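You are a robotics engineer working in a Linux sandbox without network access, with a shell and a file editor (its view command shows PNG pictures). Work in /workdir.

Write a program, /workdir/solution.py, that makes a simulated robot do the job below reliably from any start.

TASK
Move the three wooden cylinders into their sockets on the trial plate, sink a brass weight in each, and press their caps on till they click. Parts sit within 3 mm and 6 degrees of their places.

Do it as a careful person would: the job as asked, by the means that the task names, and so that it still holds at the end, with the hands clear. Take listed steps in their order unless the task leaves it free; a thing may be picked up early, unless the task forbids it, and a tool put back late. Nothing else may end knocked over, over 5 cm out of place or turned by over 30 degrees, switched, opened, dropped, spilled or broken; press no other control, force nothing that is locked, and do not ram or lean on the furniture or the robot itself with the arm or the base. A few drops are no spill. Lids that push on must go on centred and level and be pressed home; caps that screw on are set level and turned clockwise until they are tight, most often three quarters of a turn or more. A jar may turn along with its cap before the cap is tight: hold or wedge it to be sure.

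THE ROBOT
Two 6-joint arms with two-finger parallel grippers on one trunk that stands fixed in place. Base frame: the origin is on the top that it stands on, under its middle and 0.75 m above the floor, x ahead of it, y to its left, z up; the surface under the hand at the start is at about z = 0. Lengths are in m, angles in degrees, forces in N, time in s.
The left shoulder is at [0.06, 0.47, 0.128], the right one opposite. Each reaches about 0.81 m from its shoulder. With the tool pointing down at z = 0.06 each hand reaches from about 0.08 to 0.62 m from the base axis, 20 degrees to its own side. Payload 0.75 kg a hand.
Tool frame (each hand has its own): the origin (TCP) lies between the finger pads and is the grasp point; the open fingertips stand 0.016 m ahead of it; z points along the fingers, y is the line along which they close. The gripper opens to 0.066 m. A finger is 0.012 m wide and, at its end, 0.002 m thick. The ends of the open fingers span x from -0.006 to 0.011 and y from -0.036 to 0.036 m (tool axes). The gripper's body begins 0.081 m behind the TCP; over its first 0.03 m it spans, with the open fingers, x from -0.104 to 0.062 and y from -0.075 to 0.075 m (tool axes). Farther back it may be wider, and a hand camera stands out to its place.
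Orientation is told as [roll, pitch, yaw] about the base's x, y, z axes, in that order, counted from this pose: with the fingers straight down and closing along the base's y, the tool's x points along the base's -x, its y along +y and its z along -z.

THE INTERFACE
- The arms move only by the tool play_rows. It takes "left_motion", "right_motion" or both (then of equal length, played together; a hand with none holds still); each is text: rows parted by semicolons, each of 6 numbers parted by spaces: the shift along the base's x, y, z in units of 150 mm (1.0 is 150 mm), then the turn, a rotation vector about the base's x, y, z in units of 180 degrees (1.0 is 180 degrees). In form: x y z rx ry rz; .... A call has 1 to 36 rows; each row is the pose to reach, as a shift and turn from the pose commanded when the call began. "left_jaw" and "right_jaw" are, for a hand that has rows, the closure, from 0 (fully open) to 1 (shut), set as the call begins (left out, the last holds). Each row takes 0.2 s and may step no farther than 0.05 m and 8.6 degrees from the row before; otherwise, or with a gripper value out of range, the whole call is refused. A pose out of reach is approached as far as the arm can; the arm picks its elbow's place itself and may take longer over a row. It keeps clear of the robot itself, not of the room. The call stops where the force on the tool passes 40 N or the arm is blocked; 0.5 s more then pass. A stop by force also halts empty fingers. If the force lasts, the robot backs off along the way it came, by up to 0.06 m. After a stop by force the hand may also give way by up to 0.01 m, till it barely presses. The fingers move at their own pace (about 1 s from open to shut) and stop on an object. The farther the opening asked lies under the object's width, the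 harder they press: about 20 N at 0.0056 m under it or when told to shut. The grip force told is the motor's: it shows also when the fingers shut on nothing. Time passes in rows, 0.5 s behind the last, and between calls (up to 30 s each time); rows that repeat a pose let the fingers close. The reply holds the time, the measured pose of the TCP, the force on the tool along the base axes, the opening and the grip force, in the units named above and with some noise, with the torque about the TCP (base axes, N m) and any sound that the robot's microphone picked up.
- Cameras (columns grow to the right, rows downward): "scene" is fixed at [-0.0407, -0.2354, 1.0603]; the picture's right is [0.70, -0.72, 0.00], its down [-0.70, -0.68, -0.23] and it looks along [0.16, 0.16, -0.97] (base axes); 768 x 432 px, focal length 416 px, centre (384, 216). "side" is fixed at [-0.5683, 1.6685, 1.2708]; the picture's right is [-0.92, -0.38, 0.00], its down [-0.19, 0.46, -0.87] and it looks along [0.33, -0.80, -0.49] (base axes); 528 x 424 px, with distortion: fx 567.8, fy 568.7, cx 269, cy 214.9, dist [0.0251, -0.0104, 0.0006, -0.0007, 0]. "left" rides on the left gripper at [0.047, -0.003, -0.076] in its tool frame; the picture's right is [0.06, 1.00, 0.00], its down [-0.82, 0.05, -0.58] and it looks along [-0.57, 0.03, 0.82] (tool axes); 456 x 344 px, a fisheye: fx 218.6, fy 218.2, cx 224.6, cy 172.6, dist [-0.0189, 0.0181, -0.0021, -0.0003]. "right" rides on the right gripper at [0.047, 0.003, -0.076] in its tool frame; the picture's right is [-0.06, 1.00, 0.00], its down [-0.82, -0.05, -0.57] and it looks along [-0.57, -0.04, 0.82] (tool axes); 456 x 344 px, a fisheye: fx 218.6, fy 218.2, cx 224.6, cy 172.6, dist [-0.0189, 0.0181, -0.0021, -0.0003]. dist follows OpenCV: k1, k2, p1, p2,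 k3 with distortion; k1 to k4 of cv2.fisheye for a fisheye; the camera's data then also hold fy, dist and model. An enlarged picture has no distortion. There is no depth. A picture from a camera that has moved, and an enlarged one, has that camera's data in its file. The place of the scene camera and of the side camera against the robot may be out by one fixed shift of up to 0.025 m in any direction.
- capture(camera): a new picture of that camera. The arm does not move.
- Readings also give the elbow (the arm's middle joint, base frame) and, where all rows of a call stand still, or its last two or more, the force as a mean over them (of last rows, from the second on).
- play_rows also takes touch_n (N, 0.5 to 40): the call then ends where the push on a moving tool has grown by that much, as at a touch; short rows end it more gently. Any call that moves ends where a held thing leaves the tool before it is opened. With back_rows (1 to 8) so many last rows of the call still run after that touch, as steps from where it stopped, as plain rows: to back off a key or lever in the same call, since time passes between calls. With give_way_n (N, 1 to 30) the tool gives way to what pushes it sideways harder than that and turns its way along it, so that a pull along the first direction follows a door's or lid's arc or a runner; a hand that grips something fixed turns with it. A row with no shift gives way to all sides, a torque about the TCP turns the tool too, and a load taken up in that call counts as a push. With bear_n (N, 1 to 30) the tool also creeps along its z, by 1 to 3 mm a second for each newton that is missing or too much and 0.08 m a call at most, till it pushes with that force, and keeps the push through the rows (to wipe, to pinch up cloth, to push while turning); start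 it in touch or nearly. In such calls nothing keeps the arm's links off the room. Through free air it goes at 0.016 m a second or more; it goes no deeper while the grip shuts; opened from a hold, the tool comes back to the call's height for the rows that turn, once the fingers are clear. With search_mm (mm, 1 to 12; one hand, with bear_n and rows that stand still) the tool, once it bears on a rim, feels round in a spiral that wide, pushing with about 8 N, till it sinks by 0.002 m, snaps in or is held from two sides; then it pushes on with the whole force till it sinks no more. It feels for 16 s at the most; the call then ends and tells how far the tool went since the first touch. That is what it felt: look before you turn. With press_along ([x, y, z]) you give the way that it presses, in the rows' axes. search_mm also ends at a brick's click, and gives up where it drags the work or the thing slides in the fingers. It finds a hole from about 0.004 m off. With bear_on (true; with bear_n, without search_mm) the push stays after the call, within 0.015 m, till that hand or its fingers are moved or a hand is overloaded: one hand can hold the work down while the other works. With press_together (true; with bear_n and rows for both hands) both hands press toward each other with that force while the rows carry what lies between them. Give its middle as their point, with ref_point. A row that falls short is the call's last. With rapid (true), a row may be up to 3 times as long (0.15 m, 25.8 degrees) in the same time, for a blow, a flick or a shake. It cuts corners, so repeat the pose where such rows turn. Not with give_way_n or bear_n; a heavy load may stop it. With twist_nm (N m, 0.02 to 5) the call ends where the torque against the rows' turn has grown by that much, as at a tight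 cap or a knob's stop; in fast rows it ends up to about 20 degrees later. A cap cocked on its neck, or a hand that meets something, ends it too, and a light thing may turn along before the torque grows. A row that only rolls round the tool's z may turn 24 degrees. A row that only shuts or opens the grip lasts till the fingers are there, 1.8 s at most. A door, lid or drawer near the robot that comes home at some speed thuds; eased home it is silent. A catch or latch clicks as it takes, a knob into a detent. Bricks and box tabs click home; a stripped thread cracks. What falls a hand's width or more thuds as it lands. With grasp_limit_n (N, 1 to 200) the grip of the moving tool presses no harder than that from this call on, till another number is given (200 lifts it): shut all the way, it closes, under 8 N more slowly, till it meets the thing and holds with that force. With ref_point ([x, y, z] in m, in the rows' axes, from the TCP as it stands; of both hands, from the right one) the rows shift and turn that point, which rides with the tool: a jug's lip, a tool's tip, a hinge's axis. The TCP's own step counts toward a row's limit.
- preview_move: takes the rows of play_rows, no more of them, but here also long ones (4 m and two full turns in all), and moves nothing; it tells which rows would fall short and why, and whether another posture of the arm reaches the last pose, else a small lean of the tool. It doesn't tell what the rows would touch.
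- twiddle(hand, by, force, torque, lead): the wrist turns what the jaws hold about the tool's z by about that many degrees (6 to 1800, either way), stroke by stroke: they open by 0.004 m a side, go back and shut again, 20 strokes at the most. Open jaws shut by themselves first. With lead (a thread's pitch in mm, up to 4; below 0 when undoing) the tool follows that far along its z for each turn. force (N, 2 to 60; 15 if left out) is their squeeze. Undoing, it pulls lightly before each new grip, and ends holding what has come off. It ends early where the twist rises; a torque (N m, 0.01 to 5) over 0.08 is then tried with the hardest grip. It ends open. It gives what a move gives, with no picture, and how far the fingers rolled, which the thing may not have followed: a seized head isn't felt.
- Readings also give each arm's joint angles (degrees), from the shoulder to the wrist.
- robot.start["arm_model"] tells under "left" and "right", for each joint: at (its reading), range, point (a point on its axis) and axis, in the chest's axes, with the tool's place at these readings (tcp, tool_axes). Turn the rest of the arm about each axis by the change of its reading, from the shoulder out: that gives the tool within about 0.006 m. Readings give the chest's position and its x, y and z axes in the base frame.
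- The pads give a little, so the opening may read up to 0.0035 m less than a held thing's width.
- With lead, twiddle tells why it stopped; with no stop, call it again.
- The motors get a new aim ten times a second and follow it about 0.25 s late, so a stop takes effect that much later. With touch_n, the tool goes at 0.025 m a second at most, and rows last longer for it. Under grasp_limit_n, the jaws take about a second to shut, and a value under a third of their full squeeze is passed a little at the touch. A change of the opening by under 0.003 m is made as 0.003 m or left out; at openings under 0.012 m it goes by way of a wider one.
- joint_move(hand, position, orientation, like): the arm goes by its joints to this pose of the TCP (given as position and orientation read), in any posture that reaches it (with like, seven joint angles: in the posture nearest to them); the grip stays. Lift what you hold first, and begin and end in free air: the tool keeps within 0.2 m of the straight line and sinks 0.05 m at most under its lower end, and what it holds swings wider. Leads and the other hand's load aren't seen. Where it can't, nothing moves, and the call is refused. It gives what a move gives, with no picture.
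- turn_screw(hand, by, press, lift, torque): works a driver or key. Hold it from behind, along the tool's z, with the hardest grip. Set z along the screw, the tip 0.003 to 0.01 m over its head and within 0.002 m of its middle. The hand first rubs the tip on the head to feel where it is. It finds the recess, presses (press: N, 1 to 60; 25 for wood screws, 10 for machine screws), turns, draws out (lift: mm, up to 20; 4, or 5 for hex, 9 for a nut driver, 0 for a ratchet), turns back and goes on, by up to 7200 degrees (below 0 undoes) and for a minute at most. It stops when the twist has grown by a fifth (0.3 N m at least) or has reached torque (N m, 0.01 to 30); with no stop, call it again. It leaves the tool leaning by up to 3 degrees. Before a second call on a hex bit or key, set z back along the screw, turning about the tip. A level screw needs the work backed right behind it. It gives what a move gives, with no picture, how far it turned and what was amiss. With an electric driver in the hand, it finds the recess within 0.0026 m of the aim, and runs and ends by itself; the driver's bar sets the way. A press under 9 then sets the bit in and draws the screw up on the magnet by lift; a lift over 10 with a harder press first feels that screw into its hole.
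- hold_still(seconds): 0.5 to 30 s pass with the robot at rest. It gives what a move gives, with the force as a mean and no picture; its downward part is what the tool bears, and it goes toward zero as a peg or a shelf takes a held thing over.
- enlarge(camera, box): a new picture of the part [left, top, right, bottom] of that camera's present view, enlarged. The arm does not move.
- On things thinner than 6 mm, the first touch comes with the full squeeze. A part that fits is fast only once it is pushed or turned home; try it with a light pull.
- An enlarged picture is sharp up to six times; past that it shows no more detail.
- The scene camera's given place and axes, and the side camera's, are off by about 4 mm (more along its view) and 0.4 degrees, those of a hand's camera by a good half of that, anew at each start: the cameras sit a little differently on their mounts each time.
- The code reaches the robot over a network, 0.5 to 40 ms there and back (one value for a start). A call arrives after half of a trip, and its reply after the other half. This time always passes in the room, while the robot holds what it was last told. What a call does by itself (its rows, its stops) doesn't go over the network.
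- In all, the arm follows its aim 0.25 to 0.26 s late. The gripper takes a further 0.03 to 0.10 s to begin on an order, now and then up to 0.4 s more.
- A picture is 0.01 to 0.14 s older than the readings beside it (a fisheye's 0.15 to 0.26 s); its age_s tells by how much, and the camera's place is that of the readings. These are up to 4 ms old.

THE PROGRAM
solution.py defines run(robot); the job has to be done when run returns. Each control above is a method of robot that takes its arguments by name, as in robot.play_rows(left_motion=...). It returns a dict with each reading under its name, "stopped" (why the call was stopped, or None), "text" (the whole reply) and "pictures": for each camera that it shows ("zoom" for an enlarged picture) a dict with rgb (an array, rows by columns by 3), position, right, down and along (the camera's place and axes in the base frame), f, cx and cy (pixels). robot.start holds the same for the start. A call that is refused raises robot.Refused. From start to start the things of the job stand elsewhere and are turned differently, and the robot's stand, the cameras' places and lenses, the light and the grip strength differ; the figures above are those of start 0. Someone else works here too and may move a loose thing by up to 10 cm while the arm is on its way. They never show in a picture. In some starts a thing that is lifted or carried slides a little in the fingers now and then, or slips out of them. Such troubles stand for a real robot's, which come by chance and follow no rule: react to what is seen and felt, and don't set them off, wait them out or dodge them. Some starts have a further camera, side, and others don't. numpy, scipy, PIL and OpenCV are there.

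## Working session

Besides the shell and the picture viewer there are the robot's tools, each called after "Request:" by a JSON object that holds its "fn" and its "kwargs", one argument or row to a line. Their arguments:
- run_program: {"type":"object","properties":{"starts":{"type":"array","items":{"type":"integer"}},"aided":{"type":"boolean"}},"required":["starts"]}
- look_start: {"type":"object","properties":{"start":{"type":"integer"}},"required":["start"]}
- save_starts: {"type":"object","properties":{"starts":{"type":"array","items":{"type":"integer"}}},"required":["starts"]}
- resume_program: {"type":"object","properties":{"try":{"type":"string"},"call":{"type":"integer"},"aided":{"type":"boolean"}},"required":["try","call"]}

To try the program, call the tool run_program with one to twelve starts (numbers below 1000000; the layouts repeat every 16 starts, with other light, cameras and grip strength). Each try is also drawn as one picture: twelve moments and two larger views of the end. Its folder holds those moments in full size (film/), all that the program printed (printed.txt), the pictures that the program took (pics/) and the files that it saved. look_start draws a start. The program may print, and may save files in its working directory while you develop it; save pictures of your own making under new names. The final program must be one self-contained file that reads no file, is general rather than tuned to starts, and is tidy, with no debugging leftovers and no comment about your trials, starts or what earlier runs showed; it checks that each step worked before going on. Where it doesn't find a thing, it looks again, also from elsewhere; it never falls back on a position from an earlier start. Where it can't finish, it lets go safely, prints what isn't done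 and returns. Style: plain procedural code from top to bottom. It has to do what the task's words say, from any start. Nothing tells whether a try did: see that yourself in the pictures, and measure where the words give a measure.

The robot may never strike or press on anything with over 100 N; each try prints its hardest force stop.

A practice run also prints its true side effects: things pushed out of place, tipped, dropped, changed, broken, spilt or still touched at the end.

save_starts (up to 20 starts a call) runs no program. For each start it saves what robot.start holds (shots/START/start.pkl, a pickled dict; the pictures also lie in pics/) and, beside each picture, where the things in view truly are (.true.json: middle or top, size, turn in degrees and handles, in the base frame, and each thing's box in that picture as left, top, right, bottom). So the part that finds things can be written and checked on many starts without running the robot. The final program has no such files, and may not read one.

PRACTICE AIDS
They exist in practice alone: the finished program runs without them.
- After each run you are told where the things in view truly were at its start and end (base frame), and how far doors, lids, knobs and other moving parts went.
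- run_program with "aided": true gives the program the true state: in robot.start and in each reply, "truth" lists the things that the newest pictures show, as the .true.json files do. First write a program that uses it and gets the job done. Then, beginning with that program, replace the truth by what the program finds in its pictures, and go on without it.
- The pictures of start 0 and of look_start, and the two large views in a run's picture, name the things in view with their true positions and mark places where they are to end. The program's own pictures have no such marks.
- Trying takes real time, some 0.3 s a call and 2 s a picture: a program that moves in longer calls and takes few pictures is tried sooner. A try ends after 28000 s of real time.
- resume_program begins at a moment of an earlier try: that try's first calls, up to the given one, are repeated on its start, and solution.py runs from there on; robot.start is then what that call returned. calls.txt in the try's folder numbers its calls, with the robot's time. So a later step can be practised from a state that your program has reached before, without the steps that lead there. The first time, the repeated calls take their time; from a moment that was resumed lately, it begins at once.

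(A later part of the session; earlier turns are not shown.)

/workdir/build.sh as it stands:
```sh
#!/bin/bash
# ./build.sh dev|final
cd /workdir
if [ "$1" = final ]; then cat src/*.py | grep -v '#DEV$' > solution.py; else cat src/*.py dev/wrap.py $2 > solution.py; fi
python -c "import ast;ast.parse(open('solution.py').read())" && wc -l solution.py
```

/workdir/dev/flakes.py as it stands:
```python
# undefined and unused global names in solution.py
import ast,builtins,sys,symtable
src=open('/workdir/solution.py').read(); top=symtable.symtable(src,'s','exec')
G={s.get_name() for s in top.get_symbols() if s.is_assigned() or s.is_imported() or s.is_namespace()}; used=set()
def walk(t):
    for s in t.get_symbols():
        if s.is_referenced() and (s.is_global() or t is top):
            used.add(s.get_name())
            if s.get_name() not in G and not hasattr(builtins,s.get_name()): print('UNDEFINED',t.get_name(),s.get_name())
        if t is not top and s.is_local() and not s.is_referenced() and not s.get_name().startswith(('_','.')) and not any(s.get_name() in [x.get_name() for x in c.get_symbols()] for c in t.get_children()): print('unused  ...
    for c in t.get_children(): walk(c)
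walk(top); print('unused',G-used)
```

```bash
cd /workdir && cp -r src /tmp/src_024 && ./build.sh final && awk 'length>120' solution.py | wc -l && python dev/flakes.py | grep -v "unused local"; grep -n -i -E "note|truth|open\(|dev|trial|debug|start [0-9]" solution.py; cat src/30_pictures* src/40_finding*
```

```text
1776 solution.py
0
unused {'run'}
1:"""Cylinder trial: tubes into their sockets, a weight into each, then the caps.
476:    """The covariance of a pose, from standard deviations in mm and degrees."""
493:    trials = np.stack(np.meshgrid(grid, grid, rolls), -1).reshape(-1, 3) @ [side, np.cross(middle, side), middle]
494:    merit = -0.04 * (np.linalg.norm(trials, axis=1) / reach) ** 2
495:    for rows in batches(np.arange(len(trials)), 300):
496:        turned = [turn(trials[rows]) @ (rays + s * edges["normal"]).T for s in (-margin, margin)]
499:    return nudge(camera, np.r_[0, 0, 0, -trials[merit.argmax()]])
565:        for trial in yaw + np.array(yaws) * DEG:
566:            outlines = [(border + s * outward) @ about("z", trial).T for s in (-margin, margin)]
572:                best, at, yaw = merit.max(), grid[merit.argmax()], trial
646:        trials = [part, end_for_end(part)] if fallen and kind != "weight" else [part]
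648:        for trial in trials:
649:            fit([view], camera, [trial, *others], {0: ON_TABLE}, reaches, 3 * MM / distance)
650:        fits.append(max(trials, key=lambda trial: trial["shown"] * (trial["support"] - 0.5)))
1010:            trials = mean + width * chance.standard_normal((100, *line.shape))
1011:            trials[0], trials[1] = mean, best
1012:            costs = judge(trials, 28)[0]
1014:                best, best_cost = trials[costs.argmin()], costs.min()
1015:            chosen = trials[np.argsort(costs)[:12]]
1295:        trial = dict(part, pose=frame)
1296:        fit(views, camera, [trial, *others], {0: IN_FINGERS}, REACHES)
1297:        if trial["support"] > part["support"] + 0.08 and trial["shown"] >= 20:
1298:            part.update(trial)
1432:        raise RuntimeError("the trial plate is not in sight")
1637:    trials = [dict(part, pose=pose(seat + aside + (GATE[part["kind"]] - depth) * UP))
1639:    for trial in trials:
1640:        fit([view], camera, [trial, *others], {0: spread(4, 4, 5, 1)}, REACHES)
1641:    best = max(trials, key=lambda trial: trial["support"] * (trial["shown"] > 30))
# ---------------------------------------------------------------- pictures

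PICTURE_AGE = 0.2


def camera_pose(picture):
    axes = np.array([picture["right"], picture["down"], picture["along"]]).T
    return pose(picture["position"], Rotation.from_matrix(axes).as_matrix())


def grey_of(picture):
    """The colour that the grey table and walls have in a whole picture."""
    rgb = picture["rgb"][::3, ::3].reshape(-1, 3).astype(float)
    rgb = rgb[(rgb.max(1) > 0.5 * np.percentile(rgb.max(1), 80)) & (np.ptp(rgb, axis=1) < 0.45 * rgb.max(1))]
    tint = np.median(rgb / rgb.mean(1, keepdims=True), axis=0)
    return tint * np.median(rgb.mean(1))


def make_view(picture, grey):
    """A picture with its colours scaled so that the table is about (1, 1, 1)."""
    image = cv2.GaussianBlur((picture["rgb"] / grey).astype(np.float32), (0, 0), 0.7)
    return {"image": image, "grey": grey, "focal": np.array([picture["f"], picture.get("fy", picture["f"])]),
            "centre": np.array([picture["cx"], picture["cy"]]) - 0.5,
            "fisheye": picture["dist"] if picture.get("model") == "fisheye" else None}


def take_view(robot, name):
    time.sleep(PICTURE_AGE)
    picture = robot.capture(camera=name)["pictures"][name]
    return dict(make_view(picture, grey_of(picture)), name=name)


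def take_zoom(robot, view, camera, points):
    """An enlarged view of the place where these points show."""
    size = np.array(view["image"].shape[1::-1])
    uv = np.clip(pixels(view, camera, points)[0], 0, size)
    half = np.maximum(np.ptp(uv, axis=0) / 2, size / 12)
    middle = np.clip((uv.min(0) + uv.max(0)) / 2, half, size - half)
    box = [int(round(value)) for value in (*(middle - half), *(middle + half))]
    return make_view(robot.enlarge(camera=view["name"], box=box)["pictures"]["zoom"], view["grey"])


def pixels(view, camera, points):
    """Where points show in a view, and whether they lie within it."""
    local = (points - camera[:3, 3]) @ camera[:3, :3]
    off = np.maximum(np.hypot(local[..., 0], local[..., 1]), 1e-9)
    angle = np.arctan2(off, local[..., 2])
    if view["fisheye"] is None:
        scale = 1 / np.maximum(local[..., 2], 1e-4)
    else:
        scale = angle * np.polyval([*view["fisheye"][::-1], 1], angle ** 2) / off
    uv = local[..., :2] * scale[..., None] * view["focal"] + view["centre"]
    rows, columns = view["image"].shape[:2]
    inside = (uv[..., 0] > 1) & (uv[..., 0] < columns - 2) & (uv[..., 1] > 1) & (uv[..., 1] < rows - 2)
    return uv, inside & (angle < 60 * DEG)


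def colours(view, camera, points):
    uv, inside = pixels(view, camera, points)
    flat = np.resize(uv.astype(np.float32), (inside.size // 1000 + 1, 1000, 2))
    rgb = cv2.remap(view["image"], flat, None, cv2.INTER_LINEAR, borderMode=cv2.BORDER_REPLICATE)
    return rgb.reshape(-1, 3)[:inside.size].reshape(*inside.shape, 3), inside


def tone(rgb):
    """Brightness, red over green, and green over blue."""
    total = rgb[..., 0] + rgb[..., 1] + rgb[..., 2] + 0.06
    return total / 3, (rgb[..., 0] - rgb[..., 1]) / total, (rgb[..., 1] - rgb[..., 2]) / total


def likeness(material, rgb):
    """How well colours suit a material, from 0 to 1."""
    light, red, gold = tone(rgb)
    if material == "black":
        return ramp(light, 0.65, 0.45) * ramp(np.hypot(red, gold) * light, 0.07, 0.04)
    if material == "grey":
        return ramp(light, 0.4, 0.6) * ramp(np.hypot(red, gold), 0.08, 0.045)
    if material == "red":
        return ramp(red, 0.15, 0.25) * ramp(gold, 0.15, 0.08) * ramp(light, 0.12, 0.22)
    if material == "blue":
        return ramp(gold, -0.07, -0.13) * ramp(light, 0.1, 0.2)
    warm = ramp(red, 0.3, 0.22) * ramp(light, 0.12, 0.25)
    if material == "yellow":
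        return warm * ramp(gold, 0.18, 0.27)
    if material == "brass":
        return warm * ramp(gold - 0.7 * red, 0.075, 0.115)
    if material == "pale brass":
        return warm * ramp(gold - 0.7 * red, 0.03, 0.06)
    return warm * ramp(gold, 0.035, 0.07) * ramp(red, 0.01, 0.035) * ramp(gold - 0.7 * red, 0.14, 0.1)


def edge_quality(face, beyond, inner, outer, shaded=False):
    """How well the colours on both sides suit an edge from a face to what lies beyond, from 0 to 1."""
    material = "pale brass" if face == "brass" and FACES[beyond] == "grey" else FACES[face]
    (light, red, gold), (light_out, red_out, gold_out) = tone(inner), tone(outer)
    step, hue = np.log(light / light_out), np.hypot(red - red_out, gold - gold_out)
    if material == "black":
        change = ramp(-step, 0.3, 0.7)
    elif beyond in ("bore", "hollow"):
        change = ramp(step, 0.1, 0.35)
    elif face == "lid":
        change = np.maximum(ramp(abs(step) if shaded else step, 0.02, 0.12), ramp(hue, 0.04, 0.08))
    elif face == "skirt":
        change = np.maximum(ramp(abs(step), 0.04, 0.2), ramp(hue, 0.04, 0.08))
    elif material == FACES[beyond]:
        change = ramp(abs(step), 0.03, 0.15)
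    else:
        change = np.maximum(ramp(hue, 0.03, 0.07), ramp(step, 0.6, 1.0))
        if FACES[beyond] in ("grey", "black"):
            change = change * (1 - 0.8 * likeness(FACES[face], outer))
    return likeness(material, inner) * change


def edge_qualities(edges, inner, outer):
    quality = np.zeros(inner.shape[:-1])
    for face, beyond, shaded in set(zip(edges["face"], edges["beyond"], edges["shaded"])):
        rows = (edges["face"] == face) & (edges["beyond"] == beyond) & (edges["shaded"] == shaded)
        quality[rows] = edge_quality(face, beyond, inner[rows], outer[rows], shaded)
    return quality


def find_edges(views, camera, edges, reach):
    """Look across each expected edge, up to the angle reach, in the sharpest view that shows it.

    Gives the angle by which it lies off, how good it is (-1: not in view) and the angle of a pixel there.
    """
    count = len(edges["point"])
    offset, quality, grain = np.zeros(count), np.full(count, -1.0), np.ones(count)
    rays = unit(edges["point"] - camera[:3, 3])
    for view in sorted(views, key=lambda v: -v["focal"][0]):
        step = max(0.8 / view["focal"][0], reach / 14)
        half = max(int(np.ceil(reach / step)), 2)
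        across = np.arange(-half - 4, half + 5) * step
        rows = np.nonzero((quality < 0) & pixels(view, camera, edges["point"])[1])[0]
        line = camera[:3, 3] + rays[rows, None] + across[:, None] * edges["normal"][rows, None]
        rgb, inside = colours(view, camera, line)
        rows, rgb = rows[inside.all(1)], rgb[inside.all(1)]
        slope = np.linalg.norm(rgb[:, 4:-2] - rgb[:, 2:-4], axis=2)
        before, here, after = slope[:, :-2], slope[:, 1:-1], slope[:, 2:]
        inner, outer = (rgb[:, 1:-7] + rgb[:, 2:-6]) / 2, (rgb[:, 6:-2] + rgb[:, 7:-1]) / 2
        good = edge_qualities(some(edges, rows), inner, outer) * (here >= before) * (here > after)
        merit = good * here / (here + 0.1) * np.exp(-(across[4:-4] / (half * step)) ** 2)
        best = np.arange(len(rows)), merit.argmax(1)
        fine = (after - before)[best] / np.maximum(2 * (2 * here - before - after)[best], 1e-6)
        offset[rows] = across[4:-4][best[1]] + step * np.clip(fine, -0.5, 0.5)
        quality[rows], grain[rows] = good[best], 1 / view["focal"][0]
    return offset, quality, grain


def fit(views, camera, things, freedom, reaches, spacing=0.016, head_start=0):
    """Fit the camera and the things to the edges in views that were taken from one place.

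    freedom maps "camera" or a thing's number to the covariance of its pose; what it does not name stays,
    and things in the hand move with the camera. The things get their new poses, the share of their
    edges that were found ("support") and the number in view ("shown").
    head_start is how far the camera has been moved from its expected pose already.
    Gives the camera's pose and covariance.
    """
    camera = {"pose": camera}
    bodies = [camera if key == "camera" else things[key] for key in freedom]
    stiffness = np.zeros((6 * len(bodies),) * 2)
    for k, covariance in enumerate(freedom.values()):
        stiffness[6 * k:6 * k + 6, 6 * k:6 * k + 6] = np.linalg.inv(covariance)
    in_hand = np.array([thing.get("in_hand", False) for thing in things])
    wanted = [n for n, thing in enumerate(things) if n in freedom or ("camera" in freedom and not in_hand[n])]
    moved = np.zeros(len(stiffness))
    moved[:6] = head_start
    for reach in reaches:
        eye = camera["pose"][:3, 3]
        edges = expected_edges(things, wanted, eye, spacing)
        offset, quality, grain = find_edges(views, camera["pose"], edges, reach)
        distance = np.linalg.norm(edges["point"] - eye, axis=1)
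        axes = np.array([thing["pose"][:3, 2] for thing in things])[edges["owner"]]
        chamfer_in_view = np.isin(edges["face"], CHAMFERED) * np.maximum(-(axes * edges["normal"]).sum(1), 0)
        faint = np.isin(edges["face"], ("shoulder", "rim")) & np.isin(edges["beyond"], ("wood", "bore"))
        noise = np.hypot(0.6 * grain, (0.15 * MM + 1.5 * CHAMFER * np.maximum(chamfer_in_view, faint)) / distance)
        trust = ramp(quality, 0.2, 0.8) * (~faint | (reach <= reaches[-2]))
        columns = []
        for key, body in zip(freedom, bodies):
            share = -1.0 * ~in_hand[edges["owner"]] if key == "camera" else edges["owner"] == key
            lever = np.cross(edges["point"] - body["pose"][:3, 3], edges["normal"])
            columns.append(np.c_[edges["normal"], lever] * (share / distance)[:, None])
        slope, step = np.hstack(columns), np.zeros(len(moved))
        for width in np.geomspace(reach, reach / 8, 8):
            rest = offset - slope @ step
            weight = trust / noise ** 2 / (1 + (rest / np.maximum(width, 2 * noise)) ** 2) ** 2
            normal = slope.T @ (slope * weight[:, None]) + stiffness
            step = np.linalg.solve(normal, slope.T @ (weight * offset) - stiffness @ moved)
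        moved += step
        before = camera["pose"]
        for k, body in enumerate(bodies):
            body["pose"] = nudge(body["pose"], step[6 * k:6 * k + 6])
        for number in np.nonzero(in_hand)[0]:
            things[number]["pose"] = camera["pose"] @ np.linalg.inv(before) @ things[number]["pose"]
    leeway = CHAMFER * (1.25 + chamfer_in_view) / distance
    found = (quality > 0.3) & (abs(offset - slope @ step) < np.maximum(1.5 * grain, leeway))
    like_table = (edges["face"] == "skirt") & (edges["beyond"] == "table") & (abs(axes[:, 2]) > 0.5)
    firm = (~faint | (edges["beyond"] == "bore")) & ~like_table
    for number in wanted:
        shown = (edges["owner"] == number) & (quality >= 0) & firm
        things[number].update(shown=int(shown.sum()), support=found[shown].sum() / max(shown.sum(), 1))
    covariance = np.linalg.inv(normal)
    for k, body in enumerate(bodies):
        body["covariance"] = covariance[6 * k:6 * k + 6, 6 * k:6 * k + 6]
    return camera["pose"], camera.get("covariance")


def spread(sideways, upward, lean, spin):
    """The covariance of a pose, from standard deviations in mm and degrees."""
    return np.diag(np.array([sideways * MM, sideways * MM, upward * MM, lean * DEG, lean * DEG, spin * DEG]) ** 2)


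def aim(view, camera, things, wanted, reach):
    """Turn a camera, by up to the angle reach each way, until the wanted things lie on their colours."""
    eye = camera[:3, 3]
    edges = expected_edges(things, wanted, eye, 0.03)
    edges = some(edges, pixels(view, camera, edges["point"])[1] & (edges["beyond"] != "bore"))
    if len(edges["point"]) == 0:
        return camera
    edges = some(edges, slice(None, None, len(edges["point"]) // 150 + 1))
    rays, margin = unit(edges["point"] - eye), 0.6 * DEG
    middle = unit(rays.mean(0))
    side = unit(np.cross(middle, camera[:3, 1]))
    grid = np.arange(-round(reach / margin / 1.4), round(reach / margin / 1.4) + 1) * margin * 1.4
    rolls = np.arange(-int(reach / DEG / 2.5), int(reach / DEG / 2.5) + 1) * 2.5 * DEG
    trials = np.stack(np.meshgrid(grid, grid, rolls), -1).reshape(-1, 3) @ [side, np.cross(middle, side), middle]
    merit = -0.04 * (np.linalg.norm(trials, axis=1) / reach) ** 2
    for rows in batches(np.arange(len(trials)), 300):
        turned = [turn(trials[rows]) @ (rays + s * edges["normal"]).T for s in (-margin, margin)]
        inner, outer = (colours(view, camera, eye + sights.transpose(2, 0, 1))[0] for sights in turned)
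        merit[rows] += edge_qualities(edges, inner, outer).mean(0)
    return nudge(camera, np.r_[0, 0, 0, -trials[merit.argmax()]])


# ---------------------------------------------------------------- finding things in a picture

LEAFLET_HALF, LEAFLET_HEIGHT, LEAFLET_RUN, LEAFLET_DEPTH = 0.21, 0.265, 0.134, 0.2
LEAFLET = block("paper", (0, LEAFLET_DEPTH, -LEAFLET_HALF, LEAFLET_HALF, 0),
                (LEAFLET_RUN, LEAFLET_DEPTH, -LEAFLET_HALF, LEAFLET_HALF, LEAFLET_HEIGHT))
LOOK_ALIKES = {"tube": ("wood", "shoulder", "rim", "bore"), "weight": ("brass", "crown", "yellow"),
               "cap": ("skirt", "lid", "hollow", "paper")}
ON_TABLE = spread(6, 0.05, 0.02, 5)


def table_grid(centre, half_x, half_y, step):
    x, y = np.meshgrid(np.arange(-half_x, half_x + step, step), np.arange(-half_y, half_y + step, step))
    return np.stack([x + centre[0], y + centre[1], np.zeros_like(x)], -1).reshape(-1, 3)


def circle(count):
    a = np.arange(count) * 2 * np.pi / count
    return np.c_[np.cos(a), np.sin(a), np.zeros(count)]


def peaks(places, merit, apart, least, most):
    """The numbers of the best places that lie apart from each other."""
    found, merit = [], merit.copy()
    while len(found) < most and len(merit) and merit.max() > least:
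        found.append(merit.argmax())
        merit[np.linalg.norm(places - places[found[-1]], axis=1) < apart] = -1
    return found


def spot_plate(view, camera):
    """The plate, roughly, from the row of its three coloured rings; None if they do not show."""
    grid = table_grid((0.3, 0), 0.35, 0.5, 0.003) + SOCKET_TOP * UP

    def ring_merit(size, centres):
        radius = RADIUS["tube"][size] + SOCKET_PLAY + SOCKET_WALL / 2
        on, off = (likeness(SOCKET_COLOURS[size], colours(view, camera, centres[:, None] + r * circle(12))[0]).mean(1)
                   for r in (radius, radius + 0.015))
        return on - off

    rings = [(size, grid[n]) for size in range(3) for n in peaks(grid, ring_merit(size, grid), 0.03, 0.15, 6)]
    best, plate = 0.9, None
    for (size, centre), (other_size, other) in combinations(rings, 2):
        pitch = (centre - other) / max(other_size - size, 0.01)
        if abs(np.linalg.norm(pitch) - SOCKET_PITCH) < 0.0125:
            centres = centre + np.outer(size - np.arange(3), pitch)
            merit = sum(ring_merit(k, centres[k:k + 1])[0] for k in range(3))
            if merit > best:
                yaw = np.arctan2(-pitch[0], pitch[1])
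                best, plate = merit, make_plate(pose(centres[1] * [1, 1, 0], about("z", yaw)))
    return plate


def spot_leaflet(view, camera):
    """The pose of the middle of the leaflet's front edge, from the border of its bright sheet, or None."""
    share = np.linspace(0.06, 0.94, 9)[:, None]
    slope, side = np.array([LEAFLET_RUN, 0, LEAFLET_HEIGHT]), np.array([0, 1, 0])
    border = np.vstack([(2 * share - 1) * LEAFLET_HALF * side, 0.7 * share[::2] * slope + LEAFLET_HALF * side,
                        0.7 * share[::2] * slope - LEAFLET_HALF * side])
    outward = np.repeat([-unit(slope), side, -side], [9, 5, 5], axis=0)
    paper = dict(view, image=cv2.morphologyEx(view["image"], cv2.MORPH_CLOSE, np.ones((3, 3))))
    best, at, yaw = 0, np.array([0.5, 0, 0]), 0.0
    for half, step, margin, yaws in ((0.3, 0.012, 0.016, np.arange(-18, 19, 3)), (0.02, 0.004, 0.008, range(-3, 4))):
        grid, best = table_grid(at, half, half, step), 0
        for trial in yaw + np.array(yaws) * DEG:
            outlines = [(border + s * outward) @ about("z", trial).T for s in (-margin, margin)]
            (inner, seen), (outer, _) = (colours(paper, camera, grid[:, None] + outline) for outline in outlines)
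            light = tone(inner)[0]
            merit = (seen * ramp(light, 1.0, 1.2) * ramp(light / tone(outer)[0], 1.08, 1.3)
                     * likeness("grey", inner) * ramp(tone(outer)[0], 0.3, 0.6)).mean(1)
            if merit.max() > best:
                best, at, yaw = merit.max(), grid[merit.argmax()], trial
    return pose(at, about("z", yaw)) if best > 0.3 else None


def is_lying(frame):
    return abs(frame[2, 2]) < 0.5


def is_upright(frame):
    return frame[2, 2] >= 0.5


def middle_of(part):
    return carry(part["pose"], part["height"] / 2 * UP)


def end_for_end(part):
    return dict(part, pose=part["pose"] @ pose(part["height"] * UP, about("x", np.pi)))


def rest_poses(kind, size, lying):
    """The poses in which a part may rest with its middle over the origin."""
    if not lying:
        return np.eye(4)[None]
    rot = about("z", np.arange(24) * np.pi / 24) @ about("y", np.pi / 2)
    return pose(RADIUS[kind][size] * UP - rot[..., 2] * HEIGHT[kind][size] / 2, rot)


def off_plate(plate, places):
    """How far places lie outside the plate."""
    local = (places - plate["pose"][:3, 3]) @ plate["pose"][:3, :2] - ((PLATE_FRONT + PLATE_BACK) / 2, 0)
    return (abs(local) - ((PLATE_FRONT - PLATE_BACK) / 2, PLATE_HALF)).max(-1)


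def ground(plate, centre, half_x, half_y, step):
    """A grid of places on the table or the plate."""
    places = table_grid(centre, half_x, half_y, step)
    return places + np.outer(off_plate(plate, places) < 0, PLATE_TOP * UP)


def outline_merits(view, camera, kind, size, places, lying):
    """How well the outline of a part would suit the view, for each of its rest poses at each of these places."""
    radius, height, eye = RADIUS[kind][size], HEIGHT[kind][size], camera[:3, 3]
    face = {"tube": "wood", "weight": "brass", "cap": "skirt" if lying else "lid"}[kind]
    rgb, seen = colours(view, camera, places + UP * (radius if lying else height if kind == "cap" else 0.6 * height))
    likely = np.nonzero(seen & (likeness(FACES[face], rgb) > 0.1))[0]
    frames = rest_poses(kind, size, lying)
    merits = np.zeros((len(frames), len(places)))
    for (frame, merit), rows in product(zip(frames, merits), batches(likely, 2000)):
        pixel = np.linalg.norm(places[rows] - eye, axis=1)[:, None, None] / view["focal"][0]
        margin = np.maximum(0.004 if kind == "tube" else 0.0025, 1.4 * pixel)
        axis, feet = frame[:3, 2], places[rows, None] + frame[:3, 3]
        left = unit(np.cross(axis, feet - eye))
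        away, eye_level = np.cross(left, axis), (eye - feet) @ axis / height
        arc = (np.arange(7) - 3) * np.pi / 7
        angle, level = np.r_[arc, arc, (np.pi / 2, -np.pi / 2) * 3], np.repeat([0, 1, 0.2, 0.5, 0.8], [7, 7, 2, 2, 2])
        far_half = np.where(level == 0, eye_level < 0, eye_level > 1)
        outward = (np.cos(angle) * np.where(far_half, 1, -1))[..., None] * away + np.sin(angle)[:, None] * left
        if face == "lid":
            outward, level = outward[:, :14], np.ones(14)
        points = feet + level[:, None] * height * axis + radius * outward
        if lying:
            outward = unit(outward + 2 * (np.cos(angle) * (2 * level - 1))[:, None] * axis)
        (inner, _), (outer, seen) = (colours(view, camera, points + s * margin * outward) for s in (-1, 1))
        merit[rows] = np.where(seen, edge_quality(face, "table", inner, outer), 0.3).mean(1)
    return merits


def fit_loose(view, camera, others, kind, size, places, lying, fallen):
    """Fits of a part that stands or lies at the most likely of these places; one that has fallen may be turned over."""
    merits, fits = outline_merits(view, camera, kind, size, places, lying), []
    for n in peaks(places, merits.max(0), 0.015, 0.35, 3):
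        part = make_part(kind, size, pose(places[n]) @ rest_poses(kind, size, lying)[merits[:, n].argmax()])
        distance = np.linalg.norm(middle_of(part) - camera[:3, 3])
        trials = [part, end_for_end(part)] if fallen and kind != "weight" else [part]
        reaches = np.array([6, 3, 1.5]) * MM / distance
        for trial in trials:
            fit([view], camera, [trial, *others], {0: ON_TABLE}, reaches, 3 * MM / distance)
        fits.append(max(trials, key=lambda trial: trial["shown"] * (trial["support"] - 0.5)))
    return [part for part in fits if part["shown"] >= 20]


def presence(view, camera, part, others):
    """The share of a part that is in view with nothing alike behind it, and the share of that which has its colour."""
    eye, radius, height = camera[:3, 3], part["radius"], part["height"]
    levels = np.linspace(0.15, 0.95, 5)[:, None, None] * height * UP
    inner, outer = (carry(part["pose"], (r * circle(8) + levels).reshape(-1, 3))
                    for r in (0.65 * radius, radius + 0.006))
    _, owner, face = cast([part, *others], eye, unit(np.vstack([inner, outer]) - eye))
    rgb, inside = colours(view, camera, inner)
    behind = cast(others, eye, unit(inner - eye))[2]
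    visible = (owner[:len(inner)] == 0) & inside & ~np.isin(behind, LOOK_ALIKES[part["kind"]])
    if part["kind"] == "cap":
        light_beside = np.median(tone(colours(view, camera, outer[owner[len(inner):] != 0])[0])[0])
        suits = likeness("grey", rgb) * ramp(tone(rgb)[0] / light_beside, 1.05, 1.25)
        suits[face[:len(inner)] == "hollow"] = 1
    else:
        suits = likeness("wood" if part["kind"] == "tube" else "brass", rgb)
    return visible.mean(), suits[visible].sum() / max(visible.sum(), 1)
```

Request:
{"fn": "run_program", "kwargs": {
  "starts": [400,401,402,403,404,405,406,407,408,409,410,411]
}}

```text
start 400: the program ran to its end; ended at 549 s after 536 calls; force stops 0; side effects: none; picture: runs/025_start400/film.png
truly, at the start (base frame, m): tall wooden cylinder middle [0.129, -0.349, 0.09], turned -64.0 degrees; large brass weight middle [0.103, -0.072, 0.026], turned -41.0 degrees; medium wooden cylinder middle [0.32, 0.143, 0.075], turned 144.0 degrees; medium brass weight middle [0.21, -0.238, 0.026], turned -126.0 degrees; short wooden cylinder middle [0.134, 0.33, 0.06], turned 67.0 degrees; small brass weight middle [0.1, -0.142, 0.026], turned -132.0 degrees; large cylinder cap middle [0.242, -0.342, 0.016], turned 7.0 degrees; medium cylinder cap middle [0.092, 0.046, 0.016], turned -11.0 degrees; small cylinder cap middle [0.268, -0.228, 0.016], turned 144.0 degrees; leaflet middle [0.503, 0.034, 0.133], turned -91.0 degrees; sticky notes middle [0.545, -0.52, 0.005], turned -102.0 degrees
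truly, at the end (base frame, m): tall wooden cylinder middle [0.215, 0.075, 0.098], turned -164.0 degrees; large brass weight middle [0.215, 0.074, 0.176], turned 55.0 degrees; medium wooden cylinder middle [0.215, -0.021, 0.083], turned 123.0 degrees; medium brass weight middle [0.215, -0.021, 0.146], turned -81.0 degrees; short wooden cylinder middle [0.215, -0.114, 0.068], turned 33.0 degrees; small brass weight middle [0.215, -0.114, 0.116], turned -140.0 degrees; large cylinder cap middle [0.215, 0.075, 0.19], turned 26.0 degrees; medium cylinder cap middle [0.215, -0.021, 0.16], turned -16.0 degrees; small cylinder cap middle [0.215, -0.114, 0.13], turned 174.0 degrees; notebook middle [0.505, 0.48, 0.007], turned -84.0 degrees; sticky notes middle [0.545, -0.52, 0.005], turned -102.0 degrees; oil can middle [0.545, 0.72, 0.093], turned -75.0 degrees
Trouble: the small cap is not where it was
All three cylinders are in their sockets, weighted and capped.

start 401: the program ran to its end; ended at 608 s after 588 calls; force stops 0; side effects: none; picture: runs/025_start401/film.png
truly, at the start (base frame, m): tall wooden cylinder middle [0.3, -0.245, 0.09], turned 148.0 degrees; large brass weight middle [0.292, 0.081, 0.026], turned 106.0 degrees; medium wooden cylinder middle [0.225, 0.258, 0.075], turned -36.0 degrees; medium brass weight middle [0.384, -0.284, 0.026], turned 19.0 degrees; short wooden cylinder middle [0.356, 0.311, 0.06], turned -57.0 degrees; small brass weight middle [0.071, -0.188, 0.026], turned -112.0 degrees; large cylinder cap middle [0.15, -0.283, 0.016], turned -159.0 degrees; medium cylinder cap middle [-0.015, 0.199, 0.016], turned 78.0 degrees; small cylinder cap middle [0.006, -0.15, 0.016], turned 34.0 degrees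; leaflet middle [0.506, -0.004, 0.133], turned -88.0 degrees; sticky notes middle [0.545, -0.52, 0.005], turned -102.0 degrees; notebook middle [0.505, 0.48, 0.007], turned -84.0 degrees
truly, at the end (base frame, m): tall wooden cylinder middle [0.216, 0.075, 0.098], turned -176.0 degrees; large brass weight middle [0.216, 0.074, 0.176], turned 167.0 degrees; medium wooden cylinder middle [0.215, -0.021, 0.083], turned -54.0 degrees; medium brass weight middle [0.216, -0.02, 0.146], turned 39.0 degrees; short wooden cylinder middle [0.216, -0.114, 0.068], turned -99.0 degrees; small brass weight middle [0.216, -0.115, 0.116], turned -133.0 degrees; large cylinder cap middle [0.216, 0.075, 0.19], turned 171.0 degrees; medium cylinder cap middle [0.215, -0.021, 0.16], turned 125.0 degrees; small cylinder cap middle [0.216, -0.114, 0.13], turned 41.0 degrees; notebook middle [0.505, 0.48, 0.007], turned -84.0 degrees; sticky notes middle [0.545, -0.52, 0.005], turned -102.0 degrees
All three cylinders are in their sockets, weighted and capped.

start 402: the program ran to its end; ended at 529 s after 512 calls; force stops 0; side effects: none; picture: runs/025_start402/film.png
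truly, at the start (base frame, m): tall wooden cylinder middle [0.189, -0.136, 0.09], turned 24.0 degrees; large brass weight middle [0.405, 0.346, 0.026], turned -65.0 degrees; medium wooden cylinder middle [0.05, 0.189, 0.075], turned 143.0 degrees; medium brass weight middle [0.01, -0.325, 0.026], turned 33.0 degrees; short wooden cylinder middle [0.163, 0.298, 0.06], turned -142.0 degrees; small brass weight middle [0.326, -0.365, 0.026], turned -106.0 degrees; large cylinder cap middle [0.132, -0.003, 0.016], turned -21.0 degrees; medium cylinder cap middle [0.314, 0.271, 0.016], turned -92.0 degrees; small cylinder cap middle [0.322, -0.239, 0.016], turned -178.0 degrees; leaflet middle [0.486, -0.014, 0.133], turned -96.0 degrees; notebook middle [0.555, 0.53, 0.007], turned -84.0 degrees
truly, at the end (base frame, m): tall wooden cylinder middle [0.266, 0.124, 0.098], turned 39.0 degrees; large brass weight middle [0.266, 0.124, 0.176], turned -107.0 degrees; medium wooden cylinder middle [0.266, 0.03, 0.083], turned 170.0 degrees; medium brass weight middle [0.265, 0.029, 0.146], turned 111.0 degrees; short wooden cylinder middle [0.266, -0.065, 0.068], turned -141.0 degrees; small brass weight middle [0.265, -0.065, 0.116], turned -65.0 degrees; large cylinder cap middle [0.266, 0.124, 0.19], turned 42.0 degrees; medium cylinder cap middle [0.266, 0.03, 0.16], turned -120.0 degrees; small cylinder cap middle [0.266, -0.065, 0.13], turned -168.0 degrees; notebook middle [0.555, 0.53, 0.007], turned -84.0 degrees
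All three cylinders are in their sockets, weighted and capped.

start 403: the program ran to its end; ended at 605 s after 589 calls; force stops 0; side effects: none; picture: runs/025_start403/film.png
truly, at the start (base frame, m): tall wooden cylinder middle [0.323, -0.375, 0.09], turned 158.0 degrees; large brass weight middle [0.201, 0.29, 0.026], turned 10.0 degrees; medium wooden cylinder middle [0.409, -0.071, 0.075], turned 19.0 degrees; medium brass weight middle [0.425, -0.202, 0.026], turned -148.0 degrees; short wooden cylinder middle [0.426, 0.283, 0.06], turned 92.0 degrees; small brass weight middle [0.435, -0.158, 0.026], turned 21.0 degrees; large cylinder cap middle [0.108, -0.281, 0.016], turned -22.0 degrees; medium cylinder cap middle [0.341, 0.253, 0.016], turned 145.0 degrees; small cylinder cap middle [0.19, -0.347, 0.016], turned 79.0 degrees; leaflet middle [0.567, -0.1, 0.133], turned -88.0 degrees
truly, at the end (base frame, m): tall wooden cylinder middle [0.315, 0.074, 0.098], turned -117.0 degrees; large brass weight middle [0.315, 0.074, 0.176], turned 3.0 degrees; medium wooden cylinder middle [0.315, -0.02, 0.083], turned 31.0 degrees; medium brass weight middle [0.315, -0.02, 0.146], turned -154.0 degrees; short wooden cylinder middle [0.316, -0.114, 0.068], turned 11.0 degrees; small brass weight middle [0.316, -0.114, 0.116], turned 114.0 degrees; large cylinder cap middle [0.315, 0.074, 0.19], turned 7.0 degrees; medium cylinder cap middle [0.315, -0.02, 0.16], turned 123.0 degrees; small cylinder cap middle [0.316, -0.114, 0.13], turned 60.0 degrees
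All three cylinders are in their sockets, weighted and capped.

start 404: the program ran to its end; ended at 567 s after 545 calls; force stops 0; side effects: none; picture: runs/025_start404/film.png
truly, at the start (base frame, m): tall wooden cylinder middle [0.219, -0.16, 0.09], turned -123.0 degrees; large brass weight middle [0.336, 0.271, 0.026], turned -46.0 degrees; medium wooden cylinder middle [0.379, 0.191, 0.075], turned 84.0 degrees; medium brass weight middle [0.476, -0.363, 0.026], turned 104.0 degrees; short wooden cylinder middle [0.482, 0.194, 0.06], turned 178.0 degrees; small brass weight middle [0.37, -0.244, 0.026], turned -167.0 degrees; large cylinder cap middle [0.196, 0.056, 0.016], turned 69.0 degrees; medium cylinder cap middle [0.108, 0.074, 0.016], turned -43.0 degrees; small cylinder cap middle [0.385, -0.486, 0.016], turned 75.0 degrees; leaflet middle [0.584, -0.096, 0.133], turned -87.0 degrees
truly, at the end (base frame, m): tall wooden cylinder middle [0.315, 0.074, 0.098], turned -82.0 degrees; large brass weight middle [0.315, 0.074, 0.176], turned -68.0 degrees; medium wooden cylinder middle [0.315, -0.02, 0.083], turned 68.0 degrees; medium brass weight middle [0.316, -0.02, 0.146], turned 163.0 degrees; short wooden cylinder middle [0.316, -0.115, 0.068], turned 145.0 degrees; small brass weight middle [0.315, -0.114, 0.116], turned -149.0 degrees; large cylinder cap middle [0.315, 0.074, 0.19], turned 155.0 degrees; medium cylinder cap middle [0.315, -0.02, 0.16], turned -137.0 degrees; small cylinder cap middle [0.316, -0.115, 0.13], turned 132.0 degrees
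All three cylinders are in their sockets, weighted and capped.

start 405: the program ran to its end; ended at 548 s after 545 calls; force stops 0; side effects: none; picture: runs/025_start405/film.png
truly, at the start (base frame, m): tall wooden cylinder middle [0.242, -0.398, 0.09], turned 0.0 degrees; large brass weight middle [0.265, 0.219, 0.026], turned 24.0 degrees; medium wooden cylinder middle [0.173, -0.024, 0.075], turned 127.0 degrees; medium brass weight middle [0.281, -0.266, 0.026], turned 167.0 degrees; short wooden cylinder middle [0.392, 0.113, 0.06], turned -100.0 degrees; small brass weight middle [0.31, -0.308, 0.026], turned 109.0 degrees; large cylinder cap middle [0.412, -0.35, 0.016], turned 165.0 degrees; medium cylinder cap middle [0.422, 0.024, 0.016], turned 109.0 degrees; small cylinder cap middle [0.451, -0.175, 0.016], turned 4.0 degrees; notebook middle [0.605, 0.43, 0.007], turned -84.0 degrees; oil can middle [0.645, 0.67, 0.093], turned -75.0 degrees; scrap tray middle [0.335, 0.83, 0.013], turned -90.0 degrees
truly, at the end (base frame, m): tall wooden cylinder middle [0.316, 0.025, 0.098], turned 79.0 degrees; large brass weight middle [0.316, 0.026, 0.176], turned 16.0 degrees; medium wooden cylinder middle [0.316, -0.069, 0.083], turned 109.0 degrees; medium brass weight middle [0.315, -0.07, 0.146], turned 102.0 degrees; short wooden cylinder middle [0.316, -0.164, 0.068], turned -145.0 degrees; small brass weight middle [0.315, -0.165, 0.116], turned 126.0 degrees; large cylinder cap middle [0.316, 0.025, 0.19], turned -132.0 degrees; medium cylinder cap middle [0.316, -0.069, 0.16], turned 63.0 degrees; small cylinder cap middle [0.316, -0.164, 0.13], turned 17.0 degrees
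All three cylinders are in their sockets, weighted and capped.

start 406: the program ran to its end; ended at 577 s after 545 calls; force stops 0; side effects: none; picture: runs/025_start406/film.png
truly, at the start (base frame, m): tall wooden cylinder middle [0.132, -0.021, 0.09], turned -130.0 degrees; large brass weight middle [0.418, 0.042, 0.026], turned 149.0 degrees; medium wooden cylinder middle [0.405, 0.167, 0.075], turned 179.0 degrees; medium brass weight middle [0.158, -0.306, 0.026], turned -130.0 degrees; short wooden cylinder middle [0.068, 0.121, 0.06], turned 158.0 degrees; small brass weight middle [0.337, -0.218, 0.026], turned -109.0 degrees; large cylinder cap middle [0.438, -0.171, 0.016], turned -25.0 degrees; medium cylinder cap middle [0.287, 0.341, 0.016], turned -135.0 degrees; small cylinder cap middle [0.342, -0.482, 0.016], turned -36.0 degrees; leaflet middle [0.6, -0.005, 0.133], turned -91.0 degrees
truly, at the end (base frame, m): tall wooden cylinder middle [0.316, 0.075, 0.098], turned -103.0 degrees; large brass weight middle [0.316, 0.074, 0.176], turned -148.0 degrees; medium wooden cylinder middle [0.316, -0.02, 0.083], turned 128.0 degrees; medium brass weight middle [0.316, -0.021, 0.146], turned -177.0 degrees; short wooden cylinder middle [0.316, -0.114, 0.068], turned 132.0 degrees; small brass weight middle [0.316, -0.115, 0.116], turned -109.0 degrees; large cylinder cap middle [0.316, 0.075, 0.19], turned 31.0 degrees; medium cylinder cap middle [0.316, -0.02, 0.16], turned -164.0 degrees; small cylinder cap middle [0.316, -0.114, 0.13], turned 20.0 degrees
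All three cylinders are in their sockets, weighted and capped.

start 407: the program ran to its end; ended at 572 s after 568 calls; force stops 0; side effects: none; picture: runs/025_start407/film.png
truly, at the start (base frame, m): tall wooden cylinder middle [0.325, -0.448, 0.09], turned 11.0 degrees; large brass weight middle [0.24, 0.168, 0.026], turned -110.0 degrees; medium wooden cylinder middle [0.423, 0.215, 0.075], turned 23.0 degrees; medium brass weight middle [0.148, 0.035, 0.026], turned -24.0 degrees; short wooden cylinder middle [0.172, 0.341, 0.06], turned 49.0 degrees; small brass weight middle [0.279, -0.319, 0.026], turned -107.0 degrees; large cylinder cap middle [0.339, -0.335, 0.016], turned 169.0 degrees; medium cylinder cap middle [0.451, 0.024, 0.016], turned -67.0 degrees; small cylinder cap middle [0.153, -0.266, 0.016], turned -180.0 degrees; leaflet middle [0.596, -0.027, 0.133], turned -90.0 degrees
truly, at the end (base frame, m): tall wooden cylinder middle [0.315, 0.074, 0.098], turned 97.0 degrees; large brass weight middle [0.315, 0.075, 0.176], turned -57.0 degrees; medium wooden cylinder middle [0.315, -0.019, 0.083], turned -4.0 degrees; medium brass weight middle [0.316, -0.019, 0.146], turned -17.0 degrees; short wooden cylinder middle [0.316, -0.115, 0.068], turned 21.0 degrees; small brass weight middle [0.316, -0.114, 0.116], turned -46.0 degrees; large cylinder cap middle [0.315, 0.074, 0.19], turned -122.0 degrees; medium cylinder cap middle [0.315, -0.019, 0.16], turned -59.0 degrees; small cylinder cap middle [0.316, -0.115, 0.13], turned 148.0 degrees
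All three cylinders are in their sockets, weighted and capped.

start 408: the program ran to its end; ended at 571 s after 552 calls; force stops 0; side effects: none; picture: runs/025_start408/film.png
truly, at the start (base frame, m): tall wooden cylinder middle [0.378, -0.023, 0.09], turned -143.0 degrees; large brass weight middle [0.457, 0.314, 0.026], turned -101.0 degrees; medium wooden cylinder middle [0.302, 0.305, 0.075], turned 93.0 degrees; medium brass weight middle [0.389, -0.199, 0.026], turned -79.0 degrees; short wooden cylinder middle [0.166, 0.315, 0.06], turned 20.0 degrees; small brass weight middle [0.332, -0.199, 0.026], turned -155.0 degrees; large cylinder cap middle [0.285, -0.373, 0.016], turned -150.0 degrees; medium cylinder cap middle [0.175, 0.14, 0.016], turned -82.0 degrees; small cylinder cap middle [0.092, -0.296, 0.016], turned -173.0 degrees; leaflet middle [0.556, 0.011, 0.133], turned -90.0 degrees
truly, at the end (base frame, m): tall wooden cylinder middle [0.265, 0.124, 0.098], turned -94.0 degrees; large brass weight middle [0.265, 0.124, 0.176], turned -149.0 degrees; medium wooden cylinder middle [0.266, 0.029, 0.083], turned 63.0 degrees; medium brass weight middle [0.266, 0.029, 0.146], turned -53.0 degrees; short wooden cylinder middle [0.265, -0.065, 0.068], turned -22.0 degrees; small brass weight middle [0.266, -0.065, 0.116], turned -127.0 degrees; large cylinder cap middle [0.265, 0.124, 0.19], turned -59.0 degrees; medium cylinder cap middle [0.266, 0.029, 0.16], turned 14.0 degrees; small cylinder cap middle [0.265, -0.065, 0.13], turned 52.0 degrees; notebook middle [0.555, 0.53, 0.007], turned -84.0 degrees; sticky notes middle [0.595, -0.47, 0.005], turned -102.0 degrees
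All three cylinders are in their sockets, weighted and capped.

start 409: the program ran to its end; ended at 602 s after 578 calls; force stops 0; side effects: none; picture: runs/025_start409/film.png
truly, at the start (base frame, m): tall wooden cylinder middle [0.272, -0.377, 0.09], turned -37.0 degrees; large brass weight middle [0.212, 0.158, 0.026], turned 54.0 degrees; medium wooden cylinder middle [0.288, 0.228, 0.075], turned 63.0 degrees; medium brass weight middle [0.293, -0.489, 0.026], turned 29.0 degrees; short wooden cylinder middle [0.342, 0.354, 0.06], turned 67.0 degrees; small brass weight middle [0.31, -0.217, 0.026], turned -40.0 degrees; large cylinder cap middle [0.407, -0.149, 0.016], turned 158.0 degrees; medium cylinder cap middle [0.205, 0.356, 0.016], turned -19.0 degrees; small cylinder cap middle [0.279, -0.276, 0.016], turned -49.0 degrees; leaflet middle [0.566, -0.116, 0.133], turned -86.0 degrees
truly, at the end (base frame, m): tall wooden cylinder middle [0.316, 0.074, 0.098], turned 43.0 degrees; large brass weight middle [0.315, 0.075, 0.176], turned 82.0 degrees; medium wooden cylinder middle [0.315, -0.02, 0.083], turned 49.0 degrees; medium brass weight middle [0.315, -0.02, 0.146], turned 93.0 degrees; short wooden cylinder middle [0.315, -0.114, 0.068], turned -21.0 degrees; small brass weight middle [0.315, -0.115, 0.116], turned -29.0 degrees; large cylinder cap middle [0.316, 0.074, 0.19], turned -12.0 degrees; medium cylinder cap middle [0.315, -0.02, 0.16], turned 74.0 degrees; small cylinder cap middle [0.315, -0.114, 0.13], turned -37.0 degrees
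All three cylinders are in their sockets, weighted and capped.

start 410: the program ran to its end; ended at 625 s after 628 calls; force stops 0; side effects: none; picture: runs/025_start410/film.png
truly, at the start (base frame, m): tall wooden cylinder middle [0.397, -0.129, 0.09], turned 130.0 degrees; large brass weight middle [0.303, 0.407, 0.026], turned -125.0 degrees; medium wooden cylinder middle [0.364, 0.158, 0.075], turned 133.0 degrees; medium brass weight middle [0.122, -0.268, 0.026], turned -111.0 degrees; short wooden cylinder middle [0.206, 0.232, 0.06], turned 132.0 degrees; small brass weight middle [0.309, -0.208, 0.026], turned -17.0 degrees; large cylinder cap middle [0.146, -0.341, 0.016], turned 71.0 degrees; medium cylinder cap middle [0.148, 0.147, 0.016], turned 65.0 degrees; small cylinder cap middle [0.325, -0.294, 0.016], turned -56.0 degrees; leaflet middle [0.554, -0.021, 0.133], turned -88.0 degrees; sticky notes middle [0.595, -0.47, 0.005], turned -102.0 degrees
truly, at the end (base frame, m): tall wooden cylinder middle [0.266, 0.125, 0.098], turned -172.0 degrees; large brass weight middle [0.265, 0.125, 0.176], turned 173.0 degrees; medium wooden cylinder middle [0.265, 0.029, 0.083], turned 104.0 degrees; short wooden cylinder middle [0.265, -0.064, 0.068], turned 135.0 degrees; small brass weight middle [0.265, -0.065, 0.116], turned 2.0 degrees; large cylinder cap middle [0.266, 0.125, 0.19], turned 134.0 degrees; medium cylinder cap middle [0.265, 0.029, 0.16], turned 63.0 degrees; small cylinder cap middle [0.265, -0.064, 0.13], turned -28.0 degrees; notebook middle [0.555, 0.53, 0.007], turned -84.0 degrees
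Trouble: the large weight is not where it was
All three cylinders are in their sockets, weighted and capped.

start 411: the program ran to its end; ended at 540 s after 547 calls; force stops 0; side effects: none; picture: runs/025_start411/film.png
truly, at the start (base frame, m): tall wooden cylinder middle [0.175, -0.183, 0.09], turned -30.0 degrees; large brass weight middle [0.229, 0.141, 0.026], turned 137.0 degrees; medium wooden cylinder middle [0.315, 0.131, 0.075], turned -14.0 degrees; medium brass weight middle [0.265, -0.233, 0.026], turned 125.0 degrees; short wooden cylinder middle [0.278, 0.205, 0.06], turned 155.0 degrees; small brass weight middle [0.405, -0.449, 0.026], turned -21.0 degrees; large cylinder cap middle [0.239, -0.311, 0.016], turned -64.0 degrees; medium cylinder cap middle [0.108, -0.011, 0.016], turned 143.0 degrees; small cylinder cap middle [0.355, -0.33, 0.016], turned 91.0 degrees; leaflet middle [0.52, -0.112, 0.133], turned -90.0 degrees; sticky notes middle [0.595, -0.57, 0.005], turned -102.0 degrees
truly, at the end (base frame, m): tall wooden cylinder middle [0.265, 0.026, 0.098], turned -32.0 degrees; large brass weight middle [0.265, 0.025, 0.176], turned 91.0 degrees; medium wooden cylinder middle [0.266, -0.07, 0.083], turned -70.0 degrees; medium brass weight middle [0.266, -0.07, 0.146], turned 120.0 degrees; short wooden cylinder middle [0.265, -0.164, 0.068], turned 101.0 degrees; small brass weight middle [0.265, -0.165, 0.116], turned 30.0 degrees; large cylinder cap middle [0.265, 0.026, 0.19], turned -30.0 degrees; medium cylinder cap middle [0.266, -0.07, 0.16], turned 63.0 degrees; small cylinder cap middle [0.265, -0.164, 0.13], turned 121.0 degrees; notebook middle [0.555, 0.43, 0.007], turned -84.0 degrees
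All three cylinders are in their sockets, weighted and capped.
```

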